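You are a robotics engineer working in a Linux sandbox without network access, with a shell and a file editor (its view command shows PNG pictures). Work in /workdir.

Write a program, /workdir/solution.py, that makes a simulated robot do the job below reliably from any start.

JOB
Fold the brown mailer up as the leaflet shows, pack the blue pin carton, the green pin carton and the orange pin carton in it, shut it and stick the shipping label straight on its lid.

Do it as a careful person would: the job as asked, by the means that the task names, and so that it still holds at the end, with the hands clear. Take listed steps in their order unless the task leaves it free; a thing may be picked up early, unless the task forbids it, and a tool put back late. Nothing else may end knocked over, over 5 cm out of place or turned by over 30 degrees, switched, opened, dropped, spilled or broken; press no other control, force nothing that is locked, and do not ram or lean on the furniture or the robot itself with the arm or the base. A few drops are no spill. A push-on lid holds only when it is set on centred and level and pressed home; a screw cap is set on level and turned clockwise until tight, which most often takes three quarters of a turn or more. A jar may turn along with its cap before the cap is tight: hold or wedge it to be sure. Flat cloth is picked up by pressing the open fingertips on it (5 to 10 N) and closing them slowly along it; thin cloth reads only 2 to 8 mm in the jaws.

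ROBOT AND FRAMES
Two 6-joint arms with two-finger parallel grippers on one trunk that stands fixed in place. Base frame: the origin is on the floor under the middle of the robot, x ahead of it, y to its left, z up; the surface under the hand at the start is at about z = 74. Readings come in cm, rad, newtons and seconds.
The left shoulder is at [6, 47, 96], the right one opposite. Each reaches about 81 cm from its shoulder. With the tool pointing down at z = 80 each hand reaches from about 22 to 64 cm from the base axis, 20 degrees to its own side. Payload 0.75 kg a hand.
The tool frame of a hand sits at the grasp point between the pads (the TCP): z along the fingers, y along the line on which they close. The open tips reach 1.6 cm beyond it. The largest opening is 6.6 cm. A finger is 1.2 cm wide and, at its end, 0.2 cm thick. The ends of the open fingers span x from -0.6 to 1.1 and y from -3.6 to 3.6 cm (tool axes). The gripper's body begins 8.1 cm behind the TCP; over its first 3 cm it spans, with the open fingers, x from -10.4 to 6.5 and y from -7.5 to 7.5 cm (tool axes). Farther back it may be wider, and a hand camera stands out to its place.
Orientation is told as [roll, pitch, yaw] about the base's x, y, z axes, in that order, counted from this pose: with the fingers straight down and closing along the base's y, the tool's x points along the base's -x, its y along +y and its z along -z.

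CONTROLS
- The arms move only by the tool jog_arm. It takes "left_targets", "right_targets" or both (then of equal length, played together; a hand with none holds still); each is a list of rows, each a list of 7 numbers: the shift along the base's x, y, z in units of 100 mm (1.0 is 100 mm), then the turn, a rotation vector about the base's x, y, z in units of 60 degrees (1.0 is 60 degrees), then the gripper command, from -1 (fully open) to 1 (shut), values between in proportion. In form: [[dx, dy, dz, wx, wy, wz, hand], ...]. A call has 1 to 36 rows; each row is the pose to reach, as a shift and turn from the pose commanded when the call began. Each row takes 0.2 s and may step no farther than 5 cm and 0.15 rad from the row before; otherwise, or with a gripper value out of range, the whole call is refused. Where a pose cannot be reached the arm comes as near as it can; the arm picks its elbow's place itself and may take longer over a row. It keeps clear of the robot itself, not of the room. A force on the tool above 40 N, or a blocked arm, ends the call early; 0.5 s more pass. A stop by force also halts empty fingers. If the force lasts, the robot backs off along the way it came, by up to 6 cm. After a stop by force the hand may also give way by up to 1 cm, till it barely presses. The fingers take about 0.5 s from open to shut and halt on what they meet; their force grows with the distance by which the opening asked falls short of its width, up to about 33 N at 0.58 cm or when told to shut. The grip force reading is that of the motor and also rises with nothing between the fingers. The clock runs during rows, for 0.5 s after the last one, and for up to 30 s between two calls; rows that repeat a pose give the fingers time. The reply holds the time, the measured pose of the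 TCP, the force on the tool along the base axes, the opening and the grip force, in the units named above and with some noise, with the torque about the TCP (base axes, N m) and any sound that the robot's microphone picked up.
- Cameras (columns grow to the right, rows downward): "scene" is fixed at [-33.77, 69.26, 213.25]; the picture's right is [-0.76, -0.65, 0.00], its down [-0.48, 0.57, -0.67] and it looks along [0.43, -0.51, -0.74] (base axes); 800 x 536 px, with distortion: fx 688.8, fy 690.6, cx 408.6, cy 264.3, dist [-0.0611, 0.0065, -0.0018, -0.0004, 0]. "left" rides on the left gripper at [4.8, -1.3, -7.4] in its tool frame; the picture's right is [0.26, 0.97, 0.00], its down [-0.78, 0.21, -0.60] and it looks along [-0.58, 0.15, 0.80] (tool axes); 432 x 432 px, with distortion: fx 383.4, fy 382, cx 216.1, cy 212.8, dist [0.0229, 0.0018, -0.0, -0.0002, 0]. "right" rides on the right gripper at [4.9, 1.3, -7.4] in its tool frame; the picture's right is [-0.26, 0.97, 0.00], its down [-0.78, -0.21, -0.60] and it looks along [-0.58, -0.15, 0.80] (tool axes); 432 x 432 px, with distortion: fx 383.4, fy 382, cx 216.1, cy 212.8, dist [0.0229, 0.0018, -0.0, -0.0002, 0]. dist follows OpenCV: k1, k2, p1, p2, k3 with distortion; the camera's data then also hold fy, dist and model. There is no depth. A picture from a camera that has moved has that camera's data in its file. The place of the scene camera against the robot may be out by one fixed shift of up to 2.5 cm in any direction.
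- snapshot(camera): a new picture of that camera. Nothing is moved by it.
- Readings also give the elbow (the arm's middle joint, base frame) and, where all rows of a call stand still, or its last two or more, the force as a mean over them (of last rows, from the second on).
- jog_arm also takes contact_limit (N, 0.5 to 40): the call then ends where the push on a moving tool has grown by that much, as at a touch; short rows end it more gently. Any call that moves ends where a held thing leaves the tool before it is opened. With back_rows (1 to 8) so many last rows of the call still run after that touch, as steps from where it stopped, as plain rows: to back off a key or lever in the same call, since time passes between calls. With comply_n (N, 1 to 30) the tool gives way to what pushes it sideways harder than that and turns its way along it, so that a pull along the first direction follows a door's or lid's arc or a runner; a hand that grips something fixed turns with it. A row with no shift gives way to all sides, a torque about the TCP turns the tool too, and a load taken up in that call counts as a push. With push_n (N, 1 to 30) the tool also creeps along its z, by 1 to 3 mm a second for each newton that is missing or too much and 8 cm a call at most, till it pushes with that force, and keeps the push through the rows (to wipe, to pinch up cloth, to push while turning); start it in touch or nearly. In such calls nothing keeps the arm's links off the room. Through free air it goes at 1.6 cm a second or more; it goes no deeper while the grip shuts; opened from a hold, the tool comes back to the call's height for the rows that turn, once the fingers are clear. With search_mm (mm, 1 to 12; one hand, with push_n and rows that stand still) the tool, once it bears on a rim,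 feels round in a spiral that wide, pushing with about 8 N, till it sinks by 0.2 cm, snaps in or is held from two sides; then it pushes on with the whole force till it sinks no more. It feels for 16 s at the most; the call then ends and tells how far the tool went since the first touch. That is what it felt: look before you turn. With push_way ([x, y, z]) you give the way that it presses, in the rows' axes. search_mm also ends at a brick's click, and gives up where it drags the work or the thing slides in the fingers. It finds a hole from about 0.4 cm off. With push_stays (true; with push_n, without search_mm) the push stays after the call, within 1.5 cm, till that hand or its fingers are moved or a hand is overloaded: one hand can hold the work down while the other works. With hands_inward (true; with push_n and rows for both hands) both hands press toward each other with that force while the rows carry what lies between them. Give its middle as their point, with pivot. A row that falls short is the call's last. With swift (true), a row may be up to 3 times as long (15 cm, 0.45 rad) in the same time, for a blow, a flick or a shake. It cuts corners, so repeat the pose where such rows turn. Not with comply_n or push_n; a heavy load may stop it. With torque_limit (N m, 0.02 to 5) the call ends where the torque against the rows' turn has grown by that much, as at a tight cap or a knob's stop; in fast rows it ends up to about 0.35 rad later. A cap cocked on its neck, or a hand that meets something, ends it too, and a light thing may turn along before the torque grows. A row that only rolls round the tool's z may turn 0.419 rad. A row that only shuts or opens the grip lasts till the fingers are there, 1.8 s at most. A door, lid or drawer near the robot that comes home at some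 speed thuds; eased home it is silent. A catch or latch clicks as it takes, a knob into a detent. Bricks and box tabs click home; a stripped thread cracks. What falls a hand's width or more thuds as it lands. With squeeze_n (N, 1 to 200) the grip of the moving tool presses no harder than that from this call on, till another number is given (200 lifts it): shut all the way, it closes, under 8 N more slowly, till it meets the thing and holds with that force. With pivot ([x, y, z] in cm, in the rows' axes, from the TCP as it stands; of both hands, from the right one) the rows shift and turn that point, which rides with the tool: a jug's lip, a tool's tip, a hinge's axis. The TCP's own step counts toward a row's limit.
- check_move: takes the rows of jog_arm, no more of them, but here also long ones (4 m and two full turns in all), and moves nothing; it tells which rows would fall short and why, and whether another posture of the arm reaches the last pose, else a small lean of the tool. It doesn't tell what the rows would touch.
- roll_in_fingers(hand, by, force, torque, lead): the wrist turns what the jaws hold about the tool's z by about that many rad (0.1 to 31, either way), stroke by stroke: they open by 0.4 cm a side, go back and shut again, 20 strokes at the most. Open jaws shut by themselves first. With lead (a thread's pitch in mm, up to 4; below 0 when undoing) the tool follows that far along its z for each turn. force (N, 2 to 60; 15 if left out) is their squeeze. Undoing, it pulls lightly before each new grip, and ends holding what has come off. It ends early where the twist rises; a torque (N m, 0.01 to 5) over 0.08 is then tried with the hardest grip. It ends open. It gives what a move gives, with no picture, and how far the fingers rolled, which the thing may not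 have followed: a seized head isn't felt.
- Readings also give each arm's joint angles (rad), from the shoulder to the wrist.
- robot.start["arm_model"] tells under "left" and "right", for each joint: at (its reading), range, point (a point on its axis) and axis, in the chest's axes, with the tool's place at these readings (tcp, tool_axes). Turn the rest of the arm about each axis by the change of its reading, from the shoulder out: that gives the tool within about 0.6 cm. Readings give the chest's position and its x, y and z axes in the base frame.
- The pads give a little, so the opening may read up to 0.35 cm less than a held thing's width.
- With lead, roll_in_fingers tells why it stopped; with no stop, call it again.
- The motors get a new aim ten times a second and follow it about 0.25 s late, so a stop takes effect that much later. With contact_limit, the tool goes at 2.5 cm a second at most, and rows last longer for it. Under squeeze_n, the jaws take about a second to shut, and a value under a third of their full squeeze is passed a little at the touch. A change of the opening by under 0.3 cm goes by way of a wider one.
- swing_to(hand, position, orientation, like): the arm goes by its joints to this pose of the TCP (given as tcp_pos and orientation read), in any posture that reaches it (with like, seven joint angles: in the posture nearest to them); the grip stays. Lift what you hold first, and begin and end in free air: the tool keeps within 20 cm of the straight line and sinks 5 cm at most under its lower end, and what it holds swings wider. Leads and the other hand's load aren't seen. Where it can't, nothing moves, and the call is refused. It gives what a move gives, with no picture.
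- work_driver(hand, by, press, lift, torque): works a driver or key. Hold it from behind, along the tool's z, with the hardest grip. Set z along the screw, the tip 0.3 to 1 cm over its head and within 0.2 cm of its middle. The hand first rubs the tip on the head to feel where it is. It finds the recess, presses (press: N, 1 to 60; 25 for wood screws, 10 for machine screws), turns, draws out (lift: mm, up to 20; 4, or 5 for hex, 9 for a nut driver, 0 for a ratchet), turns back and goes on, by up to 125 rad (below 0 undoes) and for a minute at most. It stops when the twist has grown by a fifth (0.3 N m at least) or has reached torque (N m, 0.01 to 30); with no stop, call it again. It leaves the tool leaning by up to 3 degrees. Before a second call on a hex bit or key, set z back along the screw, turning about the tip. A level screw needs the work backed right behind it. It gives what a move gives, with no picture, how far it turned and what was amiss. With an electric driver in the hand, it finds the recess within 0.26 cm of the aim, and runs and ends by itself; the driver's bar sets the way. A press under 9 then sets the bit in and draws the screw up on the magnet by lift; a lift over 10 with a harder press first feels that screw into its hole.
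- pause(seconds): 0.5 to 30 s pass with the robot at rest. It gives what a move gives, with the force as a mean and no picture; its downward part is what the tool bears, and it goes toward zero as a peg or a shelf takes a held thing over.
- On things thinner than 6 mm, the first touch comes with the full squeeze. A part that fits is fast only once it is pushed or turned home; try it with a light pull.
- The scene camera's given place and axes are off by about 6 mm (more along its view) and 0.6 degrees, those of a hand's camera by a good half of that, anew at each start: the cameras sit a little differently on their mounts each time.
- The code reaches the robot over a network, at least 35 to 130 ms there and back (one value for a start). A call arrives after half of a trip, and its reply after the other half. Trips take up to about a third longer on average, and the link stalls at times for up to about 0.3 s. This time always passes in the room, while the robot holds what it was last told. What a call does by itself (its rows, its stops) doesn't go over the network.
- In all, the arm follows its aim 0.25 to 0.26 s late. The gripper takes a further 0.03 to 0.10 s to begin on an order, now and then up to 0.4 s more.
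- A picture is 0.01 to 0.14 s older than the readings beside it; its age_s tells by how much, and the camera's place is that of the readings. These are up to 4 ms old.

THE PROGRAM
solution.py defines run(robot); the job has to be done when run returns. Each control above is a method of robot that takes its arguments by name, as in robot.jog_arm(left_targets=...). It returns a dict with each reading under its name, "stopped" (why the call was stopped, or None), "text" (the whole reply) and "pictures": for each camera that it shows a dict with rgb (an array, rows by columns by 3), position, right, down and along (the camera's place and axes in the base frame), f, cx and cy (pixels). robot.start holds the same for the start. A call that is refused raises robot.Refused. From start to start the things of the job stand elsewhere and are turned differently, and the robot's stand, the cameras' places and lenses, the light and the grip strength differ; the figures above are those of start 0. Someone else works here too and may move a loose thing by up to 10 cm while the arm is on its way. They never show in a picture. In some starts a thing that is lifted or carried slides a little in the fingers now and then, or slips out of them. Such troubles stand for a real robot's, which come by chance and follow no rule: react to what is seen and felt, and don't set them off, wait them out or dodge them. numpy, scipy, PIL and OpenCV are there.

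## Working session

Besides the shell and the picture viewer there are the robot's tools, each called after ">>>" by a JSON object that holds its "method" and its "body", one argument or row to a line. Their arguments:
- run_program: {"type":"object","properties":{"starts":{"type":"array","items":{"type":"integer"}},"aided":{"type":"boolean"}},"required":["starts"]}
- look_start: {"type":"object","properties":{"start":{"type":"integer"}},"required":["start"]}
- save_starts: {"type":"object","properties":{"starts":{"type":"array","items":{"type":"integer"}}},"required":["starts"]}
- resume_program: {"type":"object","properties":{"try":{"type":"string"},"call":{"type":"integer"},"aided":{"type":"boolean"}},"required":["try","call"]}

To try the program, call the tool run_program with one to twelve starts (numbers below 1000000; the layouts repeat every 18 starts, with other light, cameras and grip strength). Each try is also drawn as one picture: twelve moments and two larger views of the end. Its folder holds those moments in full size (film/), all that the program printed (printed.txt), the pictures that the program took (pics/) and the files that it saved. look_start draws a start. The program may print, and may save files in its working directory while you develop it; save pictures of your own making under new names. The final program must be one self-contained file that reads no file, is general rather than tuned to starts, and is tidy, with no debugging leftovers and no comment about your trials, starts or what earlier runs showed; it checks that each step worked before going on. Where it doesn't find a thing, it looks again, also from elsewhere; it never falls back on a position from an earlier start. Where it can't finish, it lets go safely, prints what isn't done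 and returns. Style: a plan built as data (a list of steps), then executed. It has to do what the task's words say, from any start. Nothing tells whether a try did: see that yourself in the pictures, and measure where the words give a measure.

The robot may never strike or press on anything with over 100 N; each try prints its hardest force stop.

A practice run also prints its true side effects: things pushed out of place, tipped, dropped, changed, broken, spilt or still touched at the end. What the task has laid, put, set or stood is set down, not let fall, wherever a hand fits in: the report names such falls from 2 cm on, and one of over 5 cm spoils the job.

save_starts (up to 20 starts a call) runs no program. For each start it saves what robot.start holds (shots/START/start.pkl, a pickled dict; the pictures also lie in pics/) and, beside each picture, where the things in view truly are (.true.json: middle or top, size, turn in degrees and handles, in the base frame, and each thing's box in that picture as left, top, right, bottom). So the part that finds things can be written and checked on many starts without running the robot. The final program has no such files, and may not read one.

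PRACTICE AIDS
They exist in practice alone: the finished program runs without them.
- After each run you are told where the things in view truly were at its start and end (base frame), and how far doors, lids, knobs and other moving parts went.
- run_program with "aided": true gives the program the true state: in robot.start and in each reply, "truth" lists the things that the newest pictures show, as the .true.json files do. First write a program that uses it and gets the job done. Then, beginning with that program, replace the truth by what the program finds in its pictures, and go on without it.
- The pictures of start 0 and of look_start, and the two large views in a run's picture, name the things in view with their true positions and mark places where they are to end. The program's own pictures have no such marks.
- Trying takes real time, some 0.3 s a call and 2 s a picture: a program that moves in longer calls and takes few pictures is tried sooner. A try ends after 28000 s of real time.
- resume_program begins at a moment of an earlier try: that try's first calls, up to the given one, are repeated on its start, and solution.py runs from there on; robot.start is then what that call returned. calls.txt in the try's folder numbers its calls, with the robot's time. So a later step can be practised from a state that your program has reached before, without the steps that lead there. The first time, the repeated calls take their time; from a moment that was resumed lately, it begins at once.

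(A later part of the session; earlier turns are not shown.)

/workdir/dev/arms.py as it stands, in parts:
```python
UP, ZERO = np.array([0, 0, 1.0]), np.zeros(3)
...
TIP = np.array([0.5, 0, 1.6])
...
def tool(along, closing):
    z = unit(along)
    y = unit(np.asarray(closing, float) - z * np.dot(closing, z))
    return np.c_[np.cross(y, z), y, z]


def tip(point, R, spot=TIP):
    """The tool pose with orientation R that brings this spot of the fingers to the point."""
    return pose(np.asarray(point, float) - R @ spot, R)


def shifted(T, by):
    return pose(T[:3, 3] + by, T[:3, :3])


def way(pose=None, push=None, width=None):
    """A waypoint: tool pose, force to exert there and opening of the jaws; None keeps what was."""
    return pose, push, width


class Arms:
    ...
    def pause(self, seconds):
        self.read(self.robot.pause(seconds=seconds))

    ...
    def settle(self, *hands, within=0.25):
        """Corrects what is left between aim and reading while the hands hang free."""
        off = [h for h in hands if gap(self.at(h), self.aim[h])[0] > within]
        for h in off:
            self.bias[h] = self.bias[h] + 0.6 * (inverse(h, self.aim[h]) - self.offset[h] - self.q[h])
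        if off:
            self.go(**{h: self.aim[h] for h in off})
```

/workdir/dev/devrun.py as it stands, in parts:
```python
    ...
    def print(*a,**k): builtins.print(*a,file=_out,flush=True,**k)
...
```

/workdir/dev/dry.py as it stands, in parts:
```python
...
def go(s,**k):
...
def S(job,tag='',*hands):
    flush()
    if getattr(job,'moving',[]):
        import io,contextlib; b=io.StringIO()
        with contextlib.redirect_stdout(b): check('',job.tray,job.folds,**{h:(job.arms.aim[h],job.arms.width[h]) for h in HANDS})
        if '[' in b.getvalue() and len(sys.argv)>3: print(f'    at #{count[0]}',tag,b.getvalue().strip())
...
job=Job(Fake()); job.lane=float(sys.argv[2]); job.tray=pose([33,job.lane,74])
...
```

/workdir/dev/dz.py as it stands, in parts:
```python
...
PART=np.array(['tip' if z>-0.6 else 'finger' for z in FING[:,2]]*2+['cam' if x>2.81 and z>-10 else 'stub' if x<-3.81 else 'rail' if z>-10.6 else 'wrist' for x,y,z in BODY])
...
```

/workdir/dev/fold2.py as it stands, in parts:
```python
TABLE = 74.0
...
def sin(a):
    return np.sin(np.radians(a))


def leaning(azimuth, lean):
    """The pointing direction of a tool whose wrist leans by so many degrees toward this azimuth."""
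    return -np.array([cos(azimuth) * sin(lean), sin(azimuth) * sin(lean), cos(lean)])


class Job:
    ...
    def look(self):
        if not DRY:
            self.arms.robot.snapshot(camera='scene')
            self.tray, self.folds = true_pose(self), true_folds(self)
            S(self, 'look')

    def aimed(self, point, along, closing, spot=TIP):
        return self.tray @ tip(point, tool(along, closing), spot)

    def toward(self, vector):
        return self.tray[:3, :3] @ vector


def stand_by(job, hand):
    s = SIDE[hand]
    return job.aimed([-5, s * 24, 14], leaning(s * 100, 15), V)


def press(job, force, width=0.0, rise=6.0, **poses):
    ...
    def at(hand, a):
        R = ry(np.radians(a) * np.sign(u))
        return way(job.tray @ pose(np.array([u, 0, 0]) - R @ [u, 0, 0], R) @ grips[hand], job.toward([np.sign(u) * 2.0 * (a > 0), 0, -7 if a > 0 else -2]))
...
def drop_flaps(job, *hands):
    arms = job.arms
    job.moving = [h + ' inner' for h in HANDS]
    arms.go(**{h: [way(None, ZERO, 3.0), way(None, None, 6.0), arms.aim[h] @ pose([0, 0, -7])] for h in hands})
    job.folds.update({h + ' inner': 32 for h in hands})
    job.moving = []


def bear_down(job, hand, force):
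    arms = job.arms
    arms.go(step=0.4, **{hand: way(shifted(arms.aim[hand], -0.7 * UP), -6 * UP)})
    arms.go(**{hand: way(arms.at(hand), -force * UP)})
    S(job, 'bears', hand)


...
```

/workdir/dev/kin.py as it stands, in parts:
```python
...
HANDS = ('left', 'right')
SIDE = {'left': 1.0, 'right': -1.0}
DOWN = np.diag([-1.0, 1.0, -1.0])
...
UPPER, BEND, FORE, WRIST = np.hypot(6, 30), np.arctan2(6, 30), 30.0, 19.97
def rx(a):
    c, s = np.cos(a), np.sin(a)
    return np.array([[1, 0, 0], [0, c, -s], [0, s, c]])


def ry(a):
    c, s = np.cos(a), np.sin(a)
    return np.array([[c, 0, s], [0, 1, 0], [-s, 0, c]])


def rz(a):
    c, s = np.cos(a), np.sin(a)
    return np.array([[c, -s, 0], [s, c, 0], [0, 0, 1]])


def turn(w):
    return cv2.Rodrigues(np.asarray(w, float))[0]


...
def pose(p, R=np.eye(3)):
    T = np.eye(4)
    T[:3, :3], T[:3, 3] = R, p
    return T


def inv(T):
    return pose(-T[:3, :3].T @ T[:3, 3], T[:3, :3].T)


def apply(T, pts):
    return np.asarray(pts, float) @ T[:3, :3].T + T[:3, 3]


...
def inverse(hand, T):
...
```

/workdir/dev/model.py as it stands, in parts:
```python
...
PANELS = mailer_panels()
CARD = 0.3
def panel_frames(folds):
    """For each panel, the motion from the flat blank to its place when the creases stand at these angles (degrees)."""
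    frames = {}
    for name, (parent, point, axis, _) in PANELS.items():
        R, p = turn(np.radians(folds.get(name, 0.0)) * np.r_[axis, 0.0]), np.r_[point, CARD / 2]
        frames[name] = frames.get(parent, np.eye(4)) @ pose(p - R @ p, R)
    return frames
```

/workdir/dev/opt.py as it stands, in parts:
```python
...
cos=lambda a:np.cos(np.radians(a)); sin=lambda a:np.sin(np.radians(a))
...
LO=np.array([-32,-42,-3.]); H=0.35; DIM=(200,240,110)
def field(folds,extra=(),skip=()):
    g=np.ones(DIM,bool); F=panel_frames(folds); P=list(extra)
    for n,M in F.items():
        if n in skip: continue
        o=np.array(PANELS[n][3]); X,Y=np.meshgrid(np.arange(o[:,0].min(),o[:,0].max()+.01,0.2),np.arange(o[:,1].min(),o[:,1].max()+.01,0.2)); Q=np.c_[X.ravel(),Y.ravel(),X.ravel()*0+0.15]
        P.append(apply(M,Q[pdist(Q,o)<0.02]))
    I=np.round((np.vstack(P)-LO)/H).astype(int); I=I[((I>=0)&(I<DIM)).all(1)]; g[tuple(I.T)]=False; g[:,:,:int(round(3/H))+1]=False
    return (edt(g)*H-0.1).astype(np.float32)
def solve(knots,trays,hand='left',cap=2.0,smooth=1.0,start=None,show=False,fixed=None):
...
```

```bash
cd /workdir; cat $(ls -d runs/* | tail -1)/out.txt | cut -c1-250
```

```text
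== seat_left call 116 t 218.6
[117] squeezed l: e[ 0.72 -0.32  0.44] F[ 6. -6.  0.] w2.35 | [44.2, 2.6, 74.2] y0 t0 front=88 back=76 Lo=90 Lt=47 Li=112 Lfe=92 Lbe=89 Ri~30
[119] holder off l: e[ 0.69 -0.27  0.43] F[ 2. -2.  9.] w2.31 | [44.1, 2.7, 74.1] y0 t0 front=80 back=76 Lo=90 Lt=47 Li=113 Lfe=89 Lbe=89 Ri~30
[122] look | [43.8, 2.6, 74.2] y-2 t1 front=80 back=78 lid=8 Lo=90 Lt=50 Li~116 Lfe=90 Lbe=90 Ri~30
[123] lid 86 l: e[ 0.43 -0.31  0.3 ] F[ 0. -2.  8.] w1.76 r: e[ 0.44 -0.77 -0.22] F[ 7.  2. -3.] w0.0 | [43.0, 2.2, 74.3] y-5 t1 front=80 back=78 lid=10 tuck=3 Lo=90 Lt=52 Li~116 Lfe=90 Lbe=90 Ri~30
[124] lid 92 l: e[ 0.26 -0.41  0.28] F[-0. -1.  7.] w1.74 r: e[ 1.05 -1.18 -0.08] F[ 6. -0. -2.] w0.0 | [42.2, 2.0, 74.5] y-9 t1 front=80 back=78 lid=10 tuck=4 Lo=90 Lt=53 Li~116 Lfe=90 Lbe=90 Ri~30
[125] lid 98 l: e[ 0.15 -0.32  0.18] F[-0.  2.  7.] w1.39 r: e[ 1.4  -1.42  0.18] F[ 6. -1. -1.] w0.0 | [41.3, 1.9, 74.6] y-13 t2 front=80 back=79 lid=11 tuck=6 Lo=90 Lt=54 Li~116 Lfe=90 Lbe=90 Ri~30
[126] look | [41.3, 1.9, 74.6] y-13 t2 front=80 back=79 lid=11 tuck=6 Lo=90 Lt=54 Li~116 Lfe=90 Lbe=90 Ri~30
[127] loosened l: e[ 0.04 -0.07 -0.04] F[-1.  2. -1.] w2.1 | [39.2, 1.7, 74.3] y-23 t1 front=80 back=79 lid=4 tuck=2 Lo=90 Lt=48 Li~116 Lfe=90 Lbe=90 Ri~30
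[128] squeezed l: e[ 0.14 -0.33  0.17] F[ 2. -3. 17.] w0.99 | [39.4, 1.4, 74.1] y-21 t0 front=80 back=80 lid=7 tuck=2 Lo=90 Lt=57 Li~116 Lfe=90 Lbe=90 Ri~30
[129] loosened l: e[-0.04  0.23 -0.57] F[-0.  1. -2.] w1.68 | [39.1, 2.0, 74.4] y-24 t1 front=80 back=80 lid=2 tuck=2 Lo=90 Lt=54 Li~116 Lfe=90 Lbe=90 Ri~30
[130] squeezed l: e[-0.04  0.17 -0.4 ] F[ 1. -0. 13.] w0.94 | [39.6, 1.8, 74.2] y-21 t0 front=80 back=80 lid=6 tuck=3 Lo=90 Lt=58 Li~116 Lfe=90 Lbe=90 Ri~30
[131] loosened l: e[-0.14 -0.02 -0.5 ] F[-2.  1. -2.] w1.43 | [39.1, 1.6, 74.4] y-23 t1 front=80 back=81 lid=2 tuck=2 Lo=90 Lt=57 Li~116 Lfe=90 Lbe=90 Ri~30
[132] squeezed l: e[-0.41 -0.09 -0.48] F[ 0. -2. 12.] w0.92 | [39.4, 1.5, 74.2] y-20 t0 front=81 back=81 lid=5 tuck=3 Lo=90 Lt=60 Li~116 Lfe=90 Lbe=90 Ri~30
[133] loose l: e[-0.11  0.14 -0.53] F[ 0.  2. -3.] w3.49 | [39.5, 2.9, 74.4] y-25 t1 front=80 back=81 Lo=89 Lt=56 Li~116 Lfe=89 Lbe=89 Ri~30
[135] look | [39.5, 2.9, 74.4] y-24 t3 front=80 back=80 Lo=89 Lt=56 Li~116 Lfe=89 Lbe~89 Ri~30
== end call 135 t 247.7
```

```bash
cd /workdir; for r in 018 019 020 021 022; do echo "#### $r"; cat runs/$r*/out.txt | grep -v '^ ' | sed -e 's/ l: e\[[^|]*|/ |/' -e 's/ r: e\[[^|]*|/ |/' | cut -c1-150; done | head -120
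```

```text
#### 018
== start_back call 31 t 56.3
[32] pinched | [31.2, 1.8, 74.2] y1 t0 Lo=4 Lt=7 Li=51 Ro=6 Rt=6 Ri=51
[33] rocked | [34.4, 2.1, 78.7] y1 t47 front~87 back~8 Lo=-4 Lt=7 Li=59 Ro=-4 Rt=3 Ri=64
[34] flat | [31.5, 1.8, 74.5] y0 t3 back~30 Lt=8 Li=55 Rt=7 Ri=57
[37] bears | [31.5, 1.9, 74.2] y-1 t0 back~16 Li=30 Ri=62
[38] look | [31.5, 1.9, 74.2] y-1 t0 back~16 Li=30 Ri=62
== raise_back call 38 t 69.9
[40] under | [31.6, 1.9, 74.4] y-1 t1 back=16 Li~30 Ri=61
[41] raising | [30.8, 1.9, 75.7] y1 t6 back=79 lid=10 Li~30 Ro=2 Rt=4 Ri=60
[42] raising | [30.8, 1.9, 74.1] y1 t0 back~134 lid=10 Li~30 Ri=60
[43] held | [30.8, 1.9, 74.1] y1 t0 back~134 lid=10 Li~30 Ri=60 Rbe=-2
[45] look | [30.8, 1.9, 74.2] y1 t0 front~2 back=77 Li~30 Ri=60
== carry call 45 t 94.3
[49] look | [44.0, 3.1, 74.1] y0 t0 back~71 Li=29 Ri=33
== lift_front call 49 t 101.1
[55] press | [44.0, 3.1, 74.2] y0 t0 back=72 Li~29 Ri=32
[58] land | [44.0, 3.1, 74.2] y0 t0 back=72 Li~29 Ri=32
[59] load [ 0.42  0.   -0.07] | [44.0, 3.1, 74.1] y0 t0 back=72 Li~29 Ri=32
[60] up | [45.4, 3.3, 74.1] y-2 t0 back=72 Li~29 Ri=32
[61] off | [45.4, 3.3, 74.1] y-2 t0 back=72 Li~29 Ri=32
== bend_front call 61 t 119.2
[63] front | [45.4, 3.3, 74.1] y-2 t0 back=72 Li~29 Ri=32
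[64] front | [45.4, 3.3, 74.1] y-2 t0 back=72 Li~29 Ri=32
[65] held | [45.4, 3.3, 74.1] y-2 t0 back=72 Li~29 Ri=32
[67] look | [45.4, 3.3, 74.1] y-2 t0 back=72 Li~29 Ri=32
== fold_ears_left call 67 t 138.8
[70] left back ear | [45.4, 3.3, 74.1] y-2 t0 back=60 Li~29 Lbe=150 Ri=32
[73] off | [45.4, 3.2, 74.1] y-2 t0 back=60 Li=29 Lbe=84 Ri=32
Traceback (most recent call last):
<run_path>.Trouble: the arms were stopped: stopped in row 3 (left hand): the force on the tool passed its limit at 44 N (the readings are from after t

#### 019
== back_ear call 67 t 138.9
[68] outside | [44.5, 2.9, 74.2] y1 t0 front~71 back=73 Li=29 Ri=30
[70] ear | [44.5, 2.9, 74.4] y1 t1 front~70 back~74 Li=29 Lbe=14 Ro=2 Ri=30
[71] ear | [44.5, 2.8, 74.3] y1 t1 front~70 back=63 Li~29 Lbe=104 Ri=30
[72] ear | [44.5, 2.9, 74.2] y0 t0 front~74 back=54 Li~29 Lbe=156 Ri=30
[74] eased | [44.5, 2.8, 74.2] y0 t0 front~74 back=55 Li~29 Lbe=97 Ri=30
[76] look | [44.5, 2.8, 74.2] y0 t0 front=71 back=56 Li=29 Lbe=85 Ri=30
== probe_back call 76 t 155.4
[79] push 70 | [44.5, 2.8, 74.2] y0 t0 front~73 back=74 Li~29 Lbe~85 Ri=30
[80] push 80 | [44.5, 2.8, 74.2] y0 t0 front~73 back=82 Li~29 Lbe~85 Ri=30
[81] push 90 | [44.5, 2.8, 74.2] y0 t0 front~73 back=91 Li~29 Lbe~85 Ri=30
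[82] push 100 | [44.5, 2.8, 74.2] y0 t0 front~73 back=92 lid=11 tuck=2 Li~29 Lbe~85 Ri=30
[83] free | [44.5, 2.9, 74.2] y0 t0 front=71 back=78 tuck~2 Li~29 Lbe~85 Ri=30
[85] look | [44.5, 2.9, 74.2] y0 t0 front=71 back=78 tuck~2 Li~29 Lbe=85 Ri=30
== hold_base_right call 85 t 170.9
[93] press | [44.5, 3.0, 74.1] y0 t0 front=71 back=77 Li=29 Lbe~85 Ri=30
== roll_side_left call 93 t 185.6
[96] outer | [44.6, 2.6, 74.1] y0 t0 front=71 back=76 Li=44 Lbe=85 Ri~30
[97] outer | [44.6, 2.6, 74.1] y0 t0 front=71 back=76 Li~44 Lbe=85 Ri~30
[98] opened | [44.6, 2.6, 74.1] y0 t0 front=71 back=76 Li~44 Lbe=85 Ri~30
[101] down | [44.7, 2.8, 74.1] y0 t0 front=71 back=76 Li=44 Lbe=85 Ri=30
[102] squeezed | [44.7, 2.8, 74.1] y0 t0 front=71 back=76 Li=44 Lbe=85 Ri=30
[105] look | [44.7, 2.8, 74.1] y0 t0 front=71 back~76 Li~44 Lbe=85 Ri=30
== end call 105 t 206.2
#### 020
== ear_left_back call 67 t 138.9
[68] look | [44.5, 2.9, 74.2] y1 t0 front=71 back=73 Li~29 Ri=30
[71] ear 15 | [44.5, 2.9, 74.2] y1 t0 front~71 back~86 Li=29 Lbe=11 Ri=30
[72] ear 45 | [44.5, 2.9, 74.4] y1 t2 front~70 back~85 Li=29 Lbe=35 Ro=2 Ri=30
[74] ear 105 | [44.5, 2.9, 74.4] y1 t1 front~74 back=74 Li=29 Lbe~35 Ro=2 Ri=30
[75] ear 165 | [44.5, 2.9, 74.2] y1 t0 front=71 back=62 Li~29 Lbe~35 Ri=30
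== ear_left_front call 78 t 156.3
[79] look | [44.5, 2.9, 74.2] y1 t0 front~71 back=62 Li=29 Lbe=85 Ri=30
Traceback (most recent call last):
<run_path>.Trouble: the arms were stopped: stopped in row 3 (left hand): the force on the tool passed its limit at 40 N (the readings are from after t

#### 021
== ear_left_front call 78 t 156.3
[79] look | [44.5, 2.9, 74.2] y1 t0 front~71 back=62 Li=29 Lbe=85 Ri=30
[82] ear 15 | [44.5, 2.9, 74.2] y1 t0 front~90 back~62 Li=29 Lfe=5 Lbe=85 Ri=30
[83] ear 45 | [44.7, 2.9, 74.3] y-1 t1 front~95 back~60 Li=29 Lfe=15 Lbe=85 Ri=30
[85] ear 105 | [45.9, 2.9, 74.2] y-6 t0 front=97 back=62 Li~29 Lfe=2 Lbe=85 Ri=30
[86] ear 165 | [45.9, 2.9, 74.2] y-7 t0 front=81 back=62 Li~29 Lfe=2 Lbe=85 Ri=30
== push_lid call 89 t 171.5
[90] look | [46.3, 3.0, 74.2] y-9 t0 front=71 back=62 Li~29 Lfe=2 Lbe~85 Ri=30
Traceback (most recent call last):
<run_path>.Trouble: the left hand cannot reach [68.3 25.2 93.1]

#### 022
== hold_front_right call 78 t 156.3
[79] look | [44.5, 2.9, 74.2] y1 t0 front~71 back=62 Li=29 Lbe=85 Ri=30
[85] bears | [44.2, 2.9, 74.1] y0 t0 front=87 back=62 Li=29 Lbe~85 Ri=30
[86] look | [44.2, 2.9, 74.1] y0 t0 front=87 back=62 Li=29 Lbe~85 Ri=30
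== ear_left_front call 86 t 168.4
[87] look | [44.2, 2.9, 74.1] y0 t0 front=87 back=62 Li=29 Lbe~85 Ri=30
[90] ear 15 | [44.4, 2.7, 74.1] y-2 t0 front=88 back~59 Li=29 Lfe=23 Lbe=85 Ri~30
[91] ear 45 | [44.4, 2.7, 74.1] y-2 t0 front=88 back~59 Li=29 Lfe=56 Lbe=85 Ri~30
[93] ear 105 | [44.4, 2.7, 74.1] y-2 t0 front=88 back=62 Li=29 Lfe=114 Lbe=85 Ri~30
[94] ear 165 | [44.3, 2.7, 74.2] y-1 t0 front=86 back=62 Li=29 Lfe=165 Lbe=85 Ri~30
== push_lid call 97 t 182.7
[98] look | [44.2, 2.8, 74.1] y0 t0 front=87 back~62 Li=29 Lfe=92 Lbe=85 Ri~30
== roll_side_left call 100 t 189.0
[102] pinched | [44.2, 2.8, 74.1] y0 t0 front=87 back=78 Lo=2 Lt=8 Li=53 Lfe=92 Lbe=85 Ri~30
[104] look | [44.3, 2.7, 74.3] y-1 t2 front=89 back=77 Lo=90 Li=16 Lfe~92 Lbe=90 Ri~30
[104] raised | [44.3, 2.7, 74.3] y-1 t2 front=89 back=77 Lo=90 Li=16 Lfe~92 Lbe=90 Ri~30
[105] level | [44.3, 2.7, 74.1] y-1 t0 front=87 back=75 Lo=90 Lt=13 Li=70 Lfe~92 Lbe=90 Ri~30
[106] swapped | [44.3, 2.7, 74.1] y-1 t0 front=87 back=75 Lo=54 Lt=10 Li=103 Lfe~92 Lbe=77 Ri~30
[107] down 40 | [44.3, 2.7, 74.1] y-1 t0 front=87 back=79 Lo=71 Lt=9 Li=103 Lfe~92 Lbe=128 Ri~30
raceback (most recent call last):
<run_path>.Trouble: the arms were stopped: stopped in row 3 (left hand): the force on the tool passed its limit at 44 N (the readings are from after t
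```

```bash
cd /workdir/dev; cat > o2.py <<'E'
from opt import *
base={'left inner':30,'right inner':60}
def wall(a,r,v,off=0.55):
    return dict(tag=(a,r),folds={**base,'back':a,'left back ear':min(0,(137-a)*3),'right back ear':min(0,(137-a)*3)},point=np.array([5.65+r*cos(a)+off*sin(a),v,0.15+r*sin(a)-off*cos(a)]))
solve([wall(120,22,7),wall(122,14,5),wall(125,5.8,2),wall(140,5.8,2),wall(158,5.8,2),wall(125,5.8,2),wall(100,5.8,7),wall(88,5.8,9)],[((42.5,0),'left'),((42.5,10),'left')])
def ear(a,folds,h=1.6,r=4.5,wall='back'):
    f={**folds,f'left {wall} ear':a}; w=1 if wall=='back' else -1
    return dict(tag=a,folds=f,point=apply(panel_frames(f)[wall],[w*(5.65+h),10.49+r*cos(a)+0.65*sin(a),0.15+r*sin(a)-0.65*cos(a)]))
solve([ear(a,{'back':86,'front':0,'left inner':30,'right inner':30}) for a in(-60,-30,0,25,50,75,100,125,155)],[((42.5,0),'left'),((42.5,10),'left')])
solve([ear(a,{'back':88,'front':88,'left inner':30,'right inner':30},h=2.5) for a in(-60,-30,0,25,50,75,100,125,155)],[((40,0),'right'),((40,10),'right')])
E
time python3 o2.py
```

```text
(120, 22) az,lean,roll [ 41.5  40.  -30. ] tip 0.9/0.7 kin 0.0 q [ 37.  88. -11.]
(122, 14) az,lean,roll [ 49.1  32.  -30. ] tip 0.9/0.7 kin 0.0 q [ 32.  75. -13.]
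(125, 5.8) az,lean,roll [ 65.5  32.  -30. ] cam 1.6/1.9 kin 0.0 q [ 37.  61. -20.]
(140, 5.8) az,lean,roll [ 63.5  24.  -30. ] tip 1.0/0.7 kin 0.0 q [ 28.  59. -12.]
(158, 5.8) az,lean,roll [ 63.5  24.  -30. ] rail 2.1/1.9 kin 0.0 q [ 29.  56. -13.]
(125, 5.8) az,lean,roll [ 65.5  32.  -30. ] cam 1.6/1.9 kin 0.0 q [ 37.  61. -20.]
(100, 5.8) az,lean,roll [ 60.  48. -45.] rail 0.2/1.9 kin 0.0 q [ 48.  77. -46.]
(88, 5.8) az,lean,roll [ 63.5  56.  -15. ] cam 0.2/1.7 kin 0.0 q [ 55.  81. -24.]
-60 az,lean,roll [ 95.3  56.  120. ] stub -0.1/2.0 kin 0.0 q [77. 56. 71.]
-30 az,lean,roll [ 84.  48. 105.] finger 0.2/0.9 kin 0.0 q [59. 60. 74.]
0 az,lean,roll [ 60.  48. 105.] tip 0.4/0.8 kin 0.0 q [45. 78. 93.]
25 az,lean,roll [ 60.  48. 120.] rail 1.6/2.0 kin 0.0 q [ 46.  75. 106.]
50 az,lean,roll [ 60.  48. 135.] cam 1.4/1.7 kin 0.0 q [ 47.  73. 120.]
75 az,lean,roll [110.8  40.  150. ] rail 1.0/2.0 kin 0.1 q [90. 29. 87.]
100 az,lean,roll [110.8  40.  150. ] cam 1.3/1.9 kin 0.2 q [92. 28. 88.]
125 az,lean,roll [120.  48. 150.] stub 1.6/2.0 kin 0.1 q [126.  31.  55.]
155 az,lean,roll [120.  48. 150.] cam 0.9/1.9 kin 0.5 q [124.  29.  59.]
-60 az,lean,roll [83.1 40.  90. ] tip -0.1/0.8 kin 0.0 q [47. 52. 97.]
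-30 az,lean,roll [72. 48. 90.] finger 0.2/0.9 kin 0.0 q [56. 62. 91.]
0 az,lean,roll [ 60.  48. 120.] tip 0.4/0.8 kin 0.0 q [ 52.  71. 128.]
25 az,lean,roll [ 60.  48. 120.] tip 0.7/0.8 kin 0.0 q [ 53.  68. 126.]
50 az,lean,roll [ 60.  48. 135.] rail 1.5/2.0 kin 0.0 q [ 54.  66. 140.]
75 az,lean,roll [110.8  40.  165. ] cam 1.2/1.8 kin 1.5 q [ 74.  15. 143.]
100 az,lean,roll [  96.   48. -165.] rail 0.9/1.9 kin 0.0 q [ 86.  29. 163.]
125 az,lean,roll [ 108.   48. -150.] rail 1.2/1.9 kin 0.7 q [100.  18. 165.]
155 az,lean,roll [ 105.9   56.  -150. ] cam 0.4/1.7 kin 0.0 q [115.  25. 150.]
real	1m5.598s
user	0m57.467s
sys	0m7.766s
```

```bash
cd /workdir/dev; cat > x4.py <<'E'


def slant(s, azimuth, lean, roll):
    """Tool axes: rolled about the vertical, then with the wrist leaning toward the azimuth; mirrored for s = -1."""
    return turn(np.radians(lean) * np.array([-sin(s * azimuth), cos(s * azimuth), 0])) @ rz(np.radians(s * roll)) @ DOWN


def blend(x, table):
    return [np.interp(x, list(table), column) for column in zip(*table.values())]


def behind_back(job, hand, a, r=20.0, v=7.0, off=0.7, tray=None):
    s = SIDE[hand]
    high = blend(a, {30: (95, 63, -90), 60: (92, 73, -90), 90: (85, 73, -90), 120: (70, 68, -80)})
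    R = slant(s, *blend(r, {5.8: (60, 30, -30), 13: (52, 42, -45), 20: high}))
    return (job.tray if tray is None else tray) @ tip([5.65 + r * cos(a) + off * sin(a), s * v, 0.15 + r * sin(a) - off * cos(a)], R)


def raise_back(job):
    arms = job.arms
    arms.go(free=True, left=way(shifted(behind_back(job, 'left', 22, 22.6, 15.5, 5.5), 6 * UP), ZERO, 0.0))
    arms.go(left=[behind_back(job, 'left', 22, 22.6, v, 5.5) for v in (12, 7.3)])
    job.moving = list(PANELS)
    arms.go(step=3, left=[behind_back(job, 'left', a, 22.6, 7.3) for a in np.linspace(22, 118, 9)])
    job.folds['back'] = 110
    S(job, 'raised', 'left', 'right')
    grip, job.tray = inv(job.tray) @ arms.aim['right'], pose([42.5, job.lane, TABLE])
    arms.go(right=way(None, ZERO))
    arms.go(step=2, left=behind_back(job, 'left', 118), right=shifted(job.tray @ grip, 0.3 * UP))
    bear_down(job, 'right', 16)
    job.look()


def crease_back(job, depth=166):
    arms = job.arms
    job.moving = list(PANELS)
    arms.go(step=2.5, left=[behind_back(job, 'left', 120, 13, 5), behind_back(job, 'left', 125, 5.8, 2, 0.5)])
    job.folds['back'] = 125
    S(job, 'low', 'left', 'right')
    for a in (140, 150, 158):
        normal = job.toward([-sin(a), 0, cos(a)])
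        arms.go(step=1, hold=1, left=way(behind_back(job, 'left', a, 5.8, 2, 0.4), np.interp(a, (130, 148), (4, 14)) * normal))
        job.folds['back'] = a
        S(job, f'press {a}', 'left', 'right')
        job.look()
        if job.folds['back'] > 149:
            break
    arms.pause(3)
    arms.go(step=2.5, left=[way(behind_back(job, 'left', 125, 5.8, 2), ZERO), behind_back(job, 'left', 112, 13, 5), behind_back(job, 'left', 100),
                            behind_back(job, 'left', 75), behind_back(job, 'left', 75, v=22)])
    job.folds['back'] = 88
    job.moving = []
    job.look()


def drop_right(job):
    drop_flaps(job, 'right')
    job.look()


def lift_front(job, angle=70, load=11.0):
    arms = job.arms
    slip = np.zeros(3)

    def finger(a, back=0.0, up=0.0):
        point = [-5.65 - (7.3 + back) * cos(a), -8.3, (7.3 + back) * sin(a) + up] + slip
        return job.tray @ tip(point, ry(-np.radians(9 + 0.15 * a)) @ tool(leaning(90, 18), U), np.array([1.0, -1.5, 1.6]))

    def astray():
        return job.tray[:3, :3].T @ (arms.at('left')[:3, 3] - finger(0)[:3, 3])

    def thrust(a):
        return job.toward([load * cos(a), 0, -load * sin(a)])
    hold = job.aimed([2.7, -10.7, CARD], leaning(-94, 50), -U, np.array([1.0, 0, 1.6]))
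    arms.go(free=True, left=[job.aimed([-8, 24, 16], leaning(100, 30), U), way(finger(0, 1.0, 6), ZERO, 3.0)], right=[stand_by(job, 'right'), shifted(hold, job.toward([-2, -4, 8]))])
    press(job, 30, rise=4, right=hold)
    arms.go(step=2, left=finger(0, 1.0, 0.6))
    arms.settle('left', within=0.2)
    arms.go(step=0.4, left=way(finger(0, 1.0), -7 * UP))
    slip += astray() * UP
    S(job, 'land', 'left')
    down = arms.push['right']
    arms.go(step=0.3, left=[way(finger(0), thrust(0) - 5 * UP), way(None, thrust(0) - 2 * UP)], right=way(None, down - 0.6 * thrust(0)))
    slip += astray() * U
    S(job, f'load {slip}', 'left', 'right')
    job.moving = ['front']
    angles = np.linspace(0, angle, 9)[1:]
    arms.go(step=1, left=[way(finger(a), thrust(a) + 2.5 * UP * cos(a)) for a in angles], right=[way(None, down - 0.6 * thrust(0) * cos(a)) for a in angles])
    job.folds['front'] = angle
    S(job, 'up', 'left', 'right')
    arms.go(step=1.5, left=way(finger(angle, 1.5), ZERO), right=way(None, down / 2))
    job.folds['front'] = 33
    job.moving = []
    S(job, 'off', 'left')


def bend_front(job):
    arms = job.arms

    def finger(a, r=5.5, off=0.4):
        R = ry(-np.radians(np.interp(a, (25, 70, 140), (14, 24, 15)))) @ tool(leaning(90, 18), U)
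        return job.tray @ tip([-5.65 - r * cos(a) - off * sin(a), -7.5, 0.15 + r * sin(a) - off * cos(a)], R)
    arms.go(step=2.5, left=[way(finger(42, 10.5), None, 0.0), finger(15, 8.8)])
    job.moving = ['front']
    arms.go(step=1.2, hold=3, left=[finger(22, 7.2), finger(35, 6.0)] + [finger(a) for a in np.linspace(50, 138, 7)])
    job.folds['front'] = 130
    S(job, 'front', 'left', 'right')
    arms.go(step=1.5, left=[finger(a) for a in (120, 100, 80)] + [finger(65, 5.5, 1.5), shifted(finger(65, 5.5, 1.5), 6 * UP)])
    job.folds['front'] = 70
    job.moving = []
    job.look()


def ear_finger(job, hand, wall, a, up=0.0):
    s, w = SIDE[hand], 1 if wall == 'back' else -1
    h, r = (2.0, 4.4) if wall == 'back' else (3.2, 4.2)
    point = apply(panel_frames({wall: 87})[wall], [w * (5.65 + h), s * (10.49 + r * cos(a) + 0.6 * sin(a)), 0.15 + r * sin(a) - 0.6 * cos(a)]) + up * UP
    if wall == 'front':
        return job.aimed(point, leaning(s * 85, 20), s * U)
    R = slant(s, *blend(a, {-30: (76, 48, 100), 0: (66, 48, 120), 45: (66, 47, 135), 80: (108, 41, 165), 125: (108, 48, 185), 155: (106, 54, 205)}))
    return job.tray @ tip(point + [0, s * 0.03 * max(-a, 0), 0], R)


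def ear(job, hand, wall):
    arms, s = job.arms, SIDE[hand]
    name = f'{hand} {wall} ear'
    start = ear_finger(job, hand, wall, -50 if wall == 'back' else -28)
    outside = shifted(start, job.toward([0, s * 3.5, 4]))
    arms.go(free=True, **{hand: [way(shifted(outside, job.toward([-2, s * 4, 5])), ZERO, 0.0), outside]})
    arms.go(step=2, **{hand: start})
    job.moving = [name]
    for stage in ((-25, -5, 15), (30, 45), (65, 85, 105), (125, 145, 160)):
        arms.go(step=1.3, **{hand: [ear_finger(job, hand, wall, a) for a in stage]})
        job.folds[name] = stage[-1]
        S(job, f'ear {stage[-1]}', hand)
    arms.pause(1)
    arms.go(step=1.5, **{hand: [ear_finger(job, hand, wall, 130), ear_finger(job, hand, wall, 100, 0.5), ear_finger(job, hand, wall, 75, 2)]})
    job.folds[name] = 88
    arms.go(**{hand: shifted(arms.aim[hand], job.toward([-1, s * 6, 7]))})
    job.moving = []
    job.look()


def push_lid(job, hand):
    arms = job.arms
    arms.go(free=True, **{hand: behind_back(job, hand, 62, v=24)})
    job.moving = ['back', 'lid', 'tuck']
    arms.go(**{hand: [behind_back(job, hand, a) for a in (62, 80, 93, 93, 70)] + [behind_back(job, hand, 70, v=24)]})
    job.folds['back'] = 88
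    job.moving = []
    job.look()


def setup(job):
    job.tray = pose([31.5, job.lane, TABLE])
    job.folds = {'left inner': 30, 'right inner': 30}
    job.arms.aim = {h: stand_by(job, h) for h in HANDS}


PLAN = [(setup,), (start_back,), (raise_back,), (crease_back,), (drop_right,), (lift_front,), (bend_front,), (hold_front, 'right'), (ear, 'left', 'back'), (ear, 'left', 'front'),
        (push_lid, 'left'), (raise_side, 'left'), (roll_side, 'left'), (seat, 'left'), (leave, 'right')]
E
python3 dry.py fold2.py,x1.py,x4.py 3 | cut -c1-220
```

```text
== setup () 0 # 0
== start_back () 0 # 0
  ROW TOO LONG 1 left 23.8 0.31
  ROW TOO LONG 1 right 20.1 0.3
  #1 line 180 start_back n=15: [r feeder 0.2 rail@8]
== raise_back () 13 # 6
  #8 line 570 raise_back n=4: [l left wing 0.4 rail@3]
== crease_back () 26 # 13
== drop_right () 41 # 17
== lift_front () 43 # 18
  #19 line 623 lift_front n=12: [r right wing 0.5 finger@11]
  #20 line 49 press n=1: [r right wing 0.0 rail@0]
  #21 line 50 press n=2: [r right wing 0.6 rail@0] [r right inner 0.5 cam@1]
  #22 line 52 press n=2: [r right inner 0.0 cam@1] [r right back ear 0.7 finger@1]
== bend_front () 59 # 28
  #29 line 651 bend_front n=5: [l plate -0.5 rail@4]
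  #30 line 653 bend_front n=21: [l plate 0.2 rail@0]
== hold_front ('right',) 69 # 31
  #32 line 459 hold_front n=8: [r right back ear 0.7 finger@0] [r right inner 0.0 cam@0]
  #34 line 461 hold_front n=8: [r right front ear 0.7 finger@5]
  #36 line 172 bear_down n=2: [r right front ear 0.4 finger@1]
== ear ('left', 'back') 80 # 37
  #42 line 681 ear n=8: [l left inner 0.0 rail@2] [l left wing 0.0 cam@3]
  #43 line 681 ear n=7: [l left wing 0.0 cam@2] [l lid 0.5 rail@6]
  #44 line 685 ear n=8: [l left wing 0.0 cam@0]
== ear ('left', 'front') 96 # 45
  #47 line 678 ear n=3: [l left front ear 0.6 finger@2]
  #50 line 681 ear n=6: [l left wing 0.0 rail@3]
  #51 line 681 ear n=5: [l lid 0.1 rail@0] [l left wing 0.0 rail@0] [l front 0.0 finger@4]
  #52 line 685 ear n=6: [l front 0.5 finger@0] [l lid 0.2 rail@2] [l left wing 0.0 rail@3]
== push_lid ('left',) 112 # 53
== raise_side ('left',) 118 # 55
  #58 line 481 raise_side n=11: [l tuck 0.0 stub@10]
  #59 line 483 raise_side n=7: [l tuck 0.0 stub@0]
  #62 line 488 raise_side n=3: [l left wing 0.0 stub@0] [l lid 0.7 stub@2]
  #63 line 488 raise_side n=2: [l lid 0.1 stub@1] [l tuck 0.0 stub@1] [l left wing 0.0 stub@0]
  #64 line 490 raise_side n=6: [l lid 0.0 stub@0] [l tuck 0.0 stub@0] [l left wing 0.0 stub@0]
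== roll_side ('left',) 136 # 64
  #68 line 509 roll_side n=4: [l left wing 0.4 stub@3]
  #69 line 509 roll_side n=4: [l left wing 0.1 stub@3]
  #70 line 509 roll_side n=2: [l lid 0.0 stub@1] [l left wing 0.0 stub@0] [l tuck 0.5 stub@1] [l left front ear 0.7 finger@1]
== seat ('left',) 146 # 70
  #71 line 520 seat n=6: [l lid 0.0 stub@0] [l tuck 0.0 stub@0] [l left front ear 0.0 finger@3] [l left back ear 0.4 finger@3] [l left wing 0.0 stub@0]
  #72 line 525 seat n=15: [l lid 0.0 stub@0] [l tuck 0.0 stub@0] [l left front ear 0.0 finger@0] [l left back ear 0.4 finger@8] [l left wing 0.0 stub@0]
  #73 line 525 seat n=15: [l lid 0.0 stub@0] [l tuck 0.0 stub@0] [l left front ear 0.0 finger@0] [l left back ear 0.3 finger@8] [l left wing 0.0 stub@0]
  #75 line 529 seat n=3: [l lid 0.1 stub@0] [l tuck 0.0 stub@0] [l left wing 0.7 stub@0]
== leave ('right',) 159 # 76
end 160.85
```

```bash
cd /workdir/dev; cat > o3.py <<'E'
from opt import *
def Rof(lean,lam,yaw,flip): return rz(np.radians(yaw))@rx(-np.radians(lean))@ry(-np.radians(lam))@rz(np.pi*flip)@DOWN
for flip in (0,1):
  print('flip',flip)
  for bend,lean,w,d in((70,55,6.6,4),(110,35,5.4,4),(130,25,4.3,4),(150,15,3,4),(165,7,2,4.3),(180,0,1,4.7)):
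    f={'back':90,'front':88,'left outer':90,'left top':bend*0.4,'left inner':bend*0.6,'left back ear':90,'left front ear':90}
    D=field(f,skip=('left outer','left top','left inner','left back ear','left front ear')); res=[]
    for lam in range(-10,36,5):
      for yaw in range(-30,31,10):
        if abs(yaw)>lean*1.0+1: continue
        R=Rof(lean,lam,yaw,flip); sg=1 if R[1,1]>0 else -1; T=tip([-0.8,11,7.7-d],R,TIP+[0,sg*w/2,0]); P=handpts(T,w)[PART!='tip']
        dd=D[tuple(np.clip(np.round((P-LO)/H).astype(int),0,np.array(DIM)-1).T)]; j=dd.argmin(); Q=[]; far=0
        for y in(10,0,-10):
            U=pose([41,y,74])@T; q=inverse('left',U); far=max(far,np.linalg.norm(U[:3,3]-U[:3,2]*WRIST-[6,47,96])); Q.append(np.degrees(q) if q is not None else np.zeros(6))
        Q=np.array(Q); c=max(2-dd[j],0)**2*3+max(22-Q[:,4].min(),0)**2*0.02+max(np.abs(Q[:,5]).max()-160,0)**2*0.03+max(far-57,0)**2*0.6+(yaw/30)**2*0.5
        res.append((c,lam,yaw,dd[j],PART[PART!='tip'][j],Q[:,4].round(),Q[:,5].round(),far))
    res.sort(key=lambda r:r[0])
    for r in res[:2]: print(' bend',bend,'c %.1f lam %d yaw %d clear %.1f %s'%r[:5],'q4',r[5],'q5',r[6],'far %.0f'%r[7])
E
python3 o3.py
```

```text
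flip 0
 bend 70 c 0.0 lam 10 yaw 0 clear 2.2 stub q4 [46. 38. 29.] q5 [-65. -60. -48.] far 44
 bend 70 c 0.0 lam 15 yaw 0 clear 2.8 stub q4 [44. 36. 25.] q5 [-74. -70. -61.] far 42
 bend 110 c 1.6 lam 35 yaw 0 clear 2.1 finger q4 [25. 18. 15.] q5 [-129. -151.  165.] far 44
 bend 110 c 2.7 lam -5 yaw 30 clear 1.2 stub q4 [24. 19. 22.] q5 [-9. 18. 51.] far 48
 bend 130 c 2.2 lam 35 yaw 0 clear 1.3 finger q4 [17. 15. 22.] q5 [-159.  161.  125.] far 46
 bend 130 c 3.4 lam 25 yaw 20 clear 1.3 finger q4 [12. 21. 33.] q5 [154. 130. 117.] far 49
 bend 150 c 1.6 lam 20 yaw 10 clear 1.5 stub q4 [16. 26. 40.] q5 [77. 84. 85.] far 51
 bend 150 c 1.8 lam 25 yaw 10 clear 1.5 finger q4 [15. 26. 39.] q5 [105.  99.  94.] far 51
 bend 165 c 3.2 lam 25 yaw 0 clear 1.0 finger q4 [19. 30. 43.] q5 [84. 82. 79.] far 51
 bend 165 c 8.0 lam 30 yaw 0 clear 0.4 finger q4 [18. 29. 42.] q5 [108.  96.  88.] far 51
 bend 180 c 7.7 lam 25 yaw 0 clear 0.4 finger q4 [26. 38. 52.] q5 [83. 81. 77.] far 53
 bend 180 c 9.2 lam 20 yaw 0 clear 0.2 stub q4 [29. 41. 56.] q5 [69. 71. 70.] far 54
flip 1
 bend 70 c 0.0 lam 10 yaw 0 clear 2.0 cam q4 [46. 38. 28.] q5 [113. 118. 129.] far 43
 bend 70 c 0.0 lam 15 yaw 0 clear 3.1 cam q4 [45. 36. 25.] q5 [104. 108. 116.] far 42
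 bend 110 c 1.4 lam 15 yaw 0 clear 2.6 finger q4 [20. 14. 14.] q5 [ 130.  157. -153.] far 46
 bend 110 c 1.5 lam 10 yaw 0 clear 2.0 cam q4 [25. 20. 21.] q5 [ 143.  167. -159.] far 47
 bend 130 c 2.0 lam 5 yaw 20 clear 1.3 cam q4 [18. 22. 32.] q5 [-155. -126. -108.] far 50
 bend 130 c 3.1 lam 10 yaw 20 clear 1.5 finger q4 [12. 18. 30.] q5 [-143. -109.  -96.] far 49
 bend 150 c 0.1 lam 10 yaw 0 clear 1.8 finger q4 [25. 32. 43.] q5 [-154. -136. -125.] far 52
 bend 150 c 0.4 lam 10 yaw 10 clear 1.6 finger q4 [23. 31. 44.] q5 [-136. -119. -110.] far 52
 bend 165 c 1.1 lam 10 yaw 0 clear 1.4 finger q4 [31. 40. 53.] q5 [-139. -127. -121.] far 54
 bend 165 c 1.5 lam 5 yaw 0 clear 1.3 cam q4 [37. 45. 59.] q5 [-145. -133. -125.] far 55
 bend 180 c 1.5 lam 5 yaw 0 clear 1.3 cam q4 [42. 52. 68.] q5 [-137. -128. -123.] far 56
 bend 180 c 3.0 lam 10 yaw 0 clear 1.0 finger q4 [37. 48. 63.] q5 [-130. -123. -119.] far 55
```

```bash
cd /workdir/dev; cat > o3.py <<'E'
from opt import *
import itertools
def Rof(lean,lam,psi): return rx(-np.radians(lean))@ry(-np.radians(lam))@rz(np.radians(psi))@DOWN
X=float(sys.argv[1]); stages=[]
for bend in (65,80,95,110,125,140,160,180):
    f={'back':88,'front':88,'left outer':90,'left top':bend*0.4,'left inner':bend*0.6,'left back ear':90,'left front ear':90}
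    D=field(f,skip=('left outer','left top','left inner','left back ear','left front ear')); res=[]
    along=np.array([0,-sin(bend),cos(bend)]); nrm=np.array([0,-cos(bend),-sin(bend)])*-1; root=np.array([0,10.82-0.69*sin(bend*.4),7.46+0.69*cos(bend*.4)])
    for lean,lam,psi in itertools.product(range(-5,66,5),range(-10,36,5),range(-40,41,10)):
        if abs(psi)>(40 if bend<150 else 20 if bend<170 else 0) or (bend==180 and lean!=0): continue
        R=Rof(lean,lam,psi); U=tip([-0.8,11,4],R,TIP+[0,2,0]); Q=[]; far=0
        for y in(2,-4,-10):
            W=pose([X,y,74])@U; q=inverse('left',W); far=max(far,np.linalg.norm(W[:3,3]-W[:3,2]*WRIST-[6,47,96])); Q.append(np.degrees(q) if q is not None else np.zeros(6))
        Q=np.array(Q)
        if np.abs(Q[:,3]).max()>105 or Q[:,4].min()<8: continue
        kin=max(20-Q[:,4].min(),0)**2*0.02+max(far-57,0)**2*0.6+(psi/30)**2*0.3; best=None
        if R[:,2]@nrm>0.15 and bend<170: continue
        for d,u in itertools.product((1.5,2.3,3.1,3.9),(-2.5,-1.5,-0.5,0.5)):
            o=np.array([u,11,7.5-d]); w=((o-root)@nrm-0.15)/(R[:,1]@nrm); i=o-w*R[:,1]; r=(i-root)@along
            if not(0<w<=6.6 and 2.8<r<6.2 and abs(i[0])<3.6): continue
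            P=handpts(tip(o,R,TIP+[0,w/2,0]),w)[PART!='tip'][::2]
            dd=D[tuple(np.clip(np.round((P-LO)/H).astype(int),0,np.array(DIM)-1).T)]; j=dd.argmin(); c=max(2-dd[j],0)**2*3+kin+max(2.5-d,0)*0.3
            if best is None or c<best[0]: best=(c,lean,lam,psi,d,u,w,r,i[0],dd[j],PART[PART!='tip'][::2][j],far,Q[:,3].round(),Q[:,4].round())
        if best: res.append(best)
    res.sort(key=lambda r:r[0]); stages.append((bend,res[:200]))
tot=np.array([r[0] for r in stages[0][1]]); back=[]
for (_,a),(_,b) in zip(stages,stages[1:]):
    A=np.array([r[1:6] for r in a],float); B=np.array([r[1:6] for r in b],float); M=tot[None]+(((B[:,None]-A[None])/[25,20,25,2,2])**2).sum(-1)
    back.append(M.argmin(1)); tot=M.min(1)+[r[0] for r in b]
j=tot.argmin(); path=[j]
for k in back[::-1]: j=k[j]; path.append(j)
for (bend,res),j in zip(stages,path[::-1]): r=res[j]; print(bend,'c %.1f lean %d lam %d psi %d d %.1f u %.1f w %.1f r %.1f ui %.1f clear %.1f %s far %.0f'%r[:12],*r[12:])
E
time python3 o3.py 44
```

```text
65 c 0.1 lean 50 lam 10 psi 0 d 2.3 u -2.5 w 6.0 r 3.8 ui -2.5 clear 2.4 stub far 46 [96. 95. 89.] [35. 30. 26.]
80 c 0.1 lean 40 lam 10 psi 0 d 2.3 u -2.5 w 5.7 r 3.9 ui -2.5 clear 1.9 stub far 48 [75. 67. 54.] [27. 24. 24.]
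95 c 0.1 lean 25 lam 15 psi 0 d 2.3 u -2.5 w 6.0 r 4.8 ui -2.5 clear 2.1 finger far 51 [26. 14.  7.] [20. 24. 30.]
110 c 0.1 lean 20 lam 15 psi 0 d 2.3 u -1.5 w 4.6 r 3.9 ui -1.5 clear 2.1 stub far 52 [10.  4.  0.] [24. 29. 36.]
125 c 0.0 lean 15 lam 20 psi 0 d 3.1 u -1.5 w 4.5 r 4.3 ui -1.5 clear 1.9 stub far 52 [-10. -12. -13.] [24. 31. 39.]
140 c 0.0 lean 15 lam 25 psi 0 d 3.1 u -0.5 w 3.2 r 3.5 ui -0.5 clear 2.4 finger far 51 [-26. -25. -22.] [20. 27. 36.]
160 c 0.0 lean 10 lam 25 psi 0 d 3.1 u -0.5 w 2.1 r 3.2 ui -0.5 clear 1.9 finger far 53 [-29. -26. -23.] [26. 34. 43.]
180 c 0.4 lean 0 lam 30 psi 0 d 3.1 u 0.5 w 1.0 r 3.3 ui 0.5 clear 1.6 finger far 55 [-42. -37. -32.] [37. 45. 55.]
real	0m18.400s
user	0m16.122s
sys	0m2.319s
```

```bash
cd /workdir/dev; cat > o2.py <<'E'
from opt import *
def ear(a,folds,h=1.6,r=4.5,wall='back'):
    f={**folds,f'left {wall} ear':a}; w=1 if wall=='back' else -1
    return dict(tag=a,folds=f,point=apply(panel_frames(f)[wall],[w*(5.65+h),10.49+r*cos(a)+0.65*sin(a),0.15+r*sin(a)-0.65*cos(a)]))
T=[((42.5,2),'left'),((42.5,10),'right')]
if sys.argv[1]=='b': solve([ear(a,{'back':87,'front':88,'left inner':30,'right inner':30},h=2.2) for a in(-10,10,30,50,65,80,95,110,125,140,155)],T,smooth=2)
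else: solve([ear(a,{'back':87,'front':88,'left inner':30,'right inner':30,'left back ear':85},h=3.6,r=4.3,wall='front') for a in(-28,0,30,60,90,115,135,155)],T,smooth=3)
E
python3 o2.py b > b.txt & python3 o2.py f; wait; cat b.txt; python3 o3.py 42.5
```

```text
-28 az,lean,roll [105.9  56.  135. ] tip 0.2/0.8 kin 0.0 q [142.  36.  47.]
0 az,lean,roll [105.9  56.  135. ] tip 0.2/0.8 kin 0.0 q [136.  36.  50.]
30 az,lean,roll [108.  48. 135.] tip 0.4/0.7 kin 0.0 q [120.  23.  66.]
60 az,lean,roll [108.  48. 135.] rail 1.7/2.0 kin 0.1 q [113.  22.  74.]
90 az,lean,roll [ 96.  48. 135.] rail 1.9/2.0 kin 0.0 q [ 86.  30. 102.]
115 az,lean,roll [ 96.  48. 135.] tip 0.7/0.8 kin 0.0 q [ 84.  29. 106.]
135 az,lean,roll [ 84.7  56.  135. ] rail 1.5/2.0 kin 0.0 q [ 87.  42. 107.]
155 az,lean,roll [ 74.1  56.  135. ] tip 0.2/0.9 kin 0.0 q [ 76.  51. 122.]
-10 az,lean,roll [ 84.  48. 105.] finger 0.2/1.0 kin 0.0 q [62. 50. 94.]
10 az,lean,roll [ 74.1  56.  120. ] stub 0.9/2.0 kin 0.0 q [ 67.  62. 108.]
30 az,lean,roll [ 72.  48. 120.] cam 1.1/1.9 kin 0.0 q [ 58.  59. 116.]
50 az,lean,roll [ 84.  48. 120.] cam 0.9/1.8 kin 0.0 q [ 69.  45. 103.]
65 az,lean,roll [ 96.9  40.  105. ] cam 1.3/1.9 kin 0.0 q [61. 31. 94.]
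80 az,lean,roll [110.8  40.  120. ] stub 1.1/2.0 kin 0.8 q [ 66.  17. 105.]
95 az,lean,roll [110.8  40.  135. ] stub 1.3/2.0 kin 0.9 q [ 62.  17. 124.]
110 az,lean,roll [108.  48. 150.] cam 1.0/1.9 kin 0.3 q [ 97.  20. 106.]
125 az,lean,roll [ 108.   48. -180.] cam 0.6/1.9 kin 0.4 q [ 92.  19. 142.]
140 az,lean,roll [ 105.9   56.  -150. ] rail 0.9/1.9 kin 0.0 q [111.  26. 153.]
155 az,lean,roll [ 105.9   56.  -150. ] rail 0.6/2.0 kin 0.0 q [107.  26. 157.]
65 c 0.1 lean 50 lam 10 psi 0 d 2.3 u -2.5 w 6.0 r 3.8 ui -2.5 clear 2.4 stub far 45 [99. 99. 94.] [35. 30. 25.]
80 c 0.1 lean 40 lam 10 psi 0 d 2.3 u -2.5 w 5.7 r 3.9 ui -2.5 clear 1.9 stub far 47 [78. 71. 57.] [26. 23. 22.]
95 c 0.1 lean 25 lam 15 psi 0 d 2.3 u -2.5 w 6.0 r 4.8 ui -2.5 clear 2.1 finger far 50 [26. 14.  6.] [18. 22. 28.]
110 c 0.1 lean 20 lam 15 psi 0 d 2.3 u -1.5 w 4.6 r 3.9 ui -1.5 clear 2.1 stub far 51 [10.  3. -1.] [22. 28. 35.]
125 c 0.0 lean 15 lam 20 psi 0 d 3.1 u -1.5 w 4.5 r 4.3 ui -1.5 clear 1.9 stub far 52 [-12. -14. -14.] [23. 29. 38.]
140 c 0.0 lean 15 lam 25 psi 0 d 3.1 u -0.5 w 3.2 r 3.5 ui -0.5 clear 2.4 finger far 51 [-30. -27. -24.] [19. 26. 35.]
160 c 0.0 lean 10 lam 25 psi 0 d 3.1 u -0.5 w 2.1 r 3.2 ui -0.5 clear 1.9 finger far 52 [-31. -28. -25.] [26. 33. 42.]
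180 c 0.4 lean 0 lam 30 psi 0 d 3.1 u 0.5 w 1.0 r 3.3 ui 0.5 clear 1.6 finger far 54 [-43. -37. -33.] [37. 45. 54.]
```

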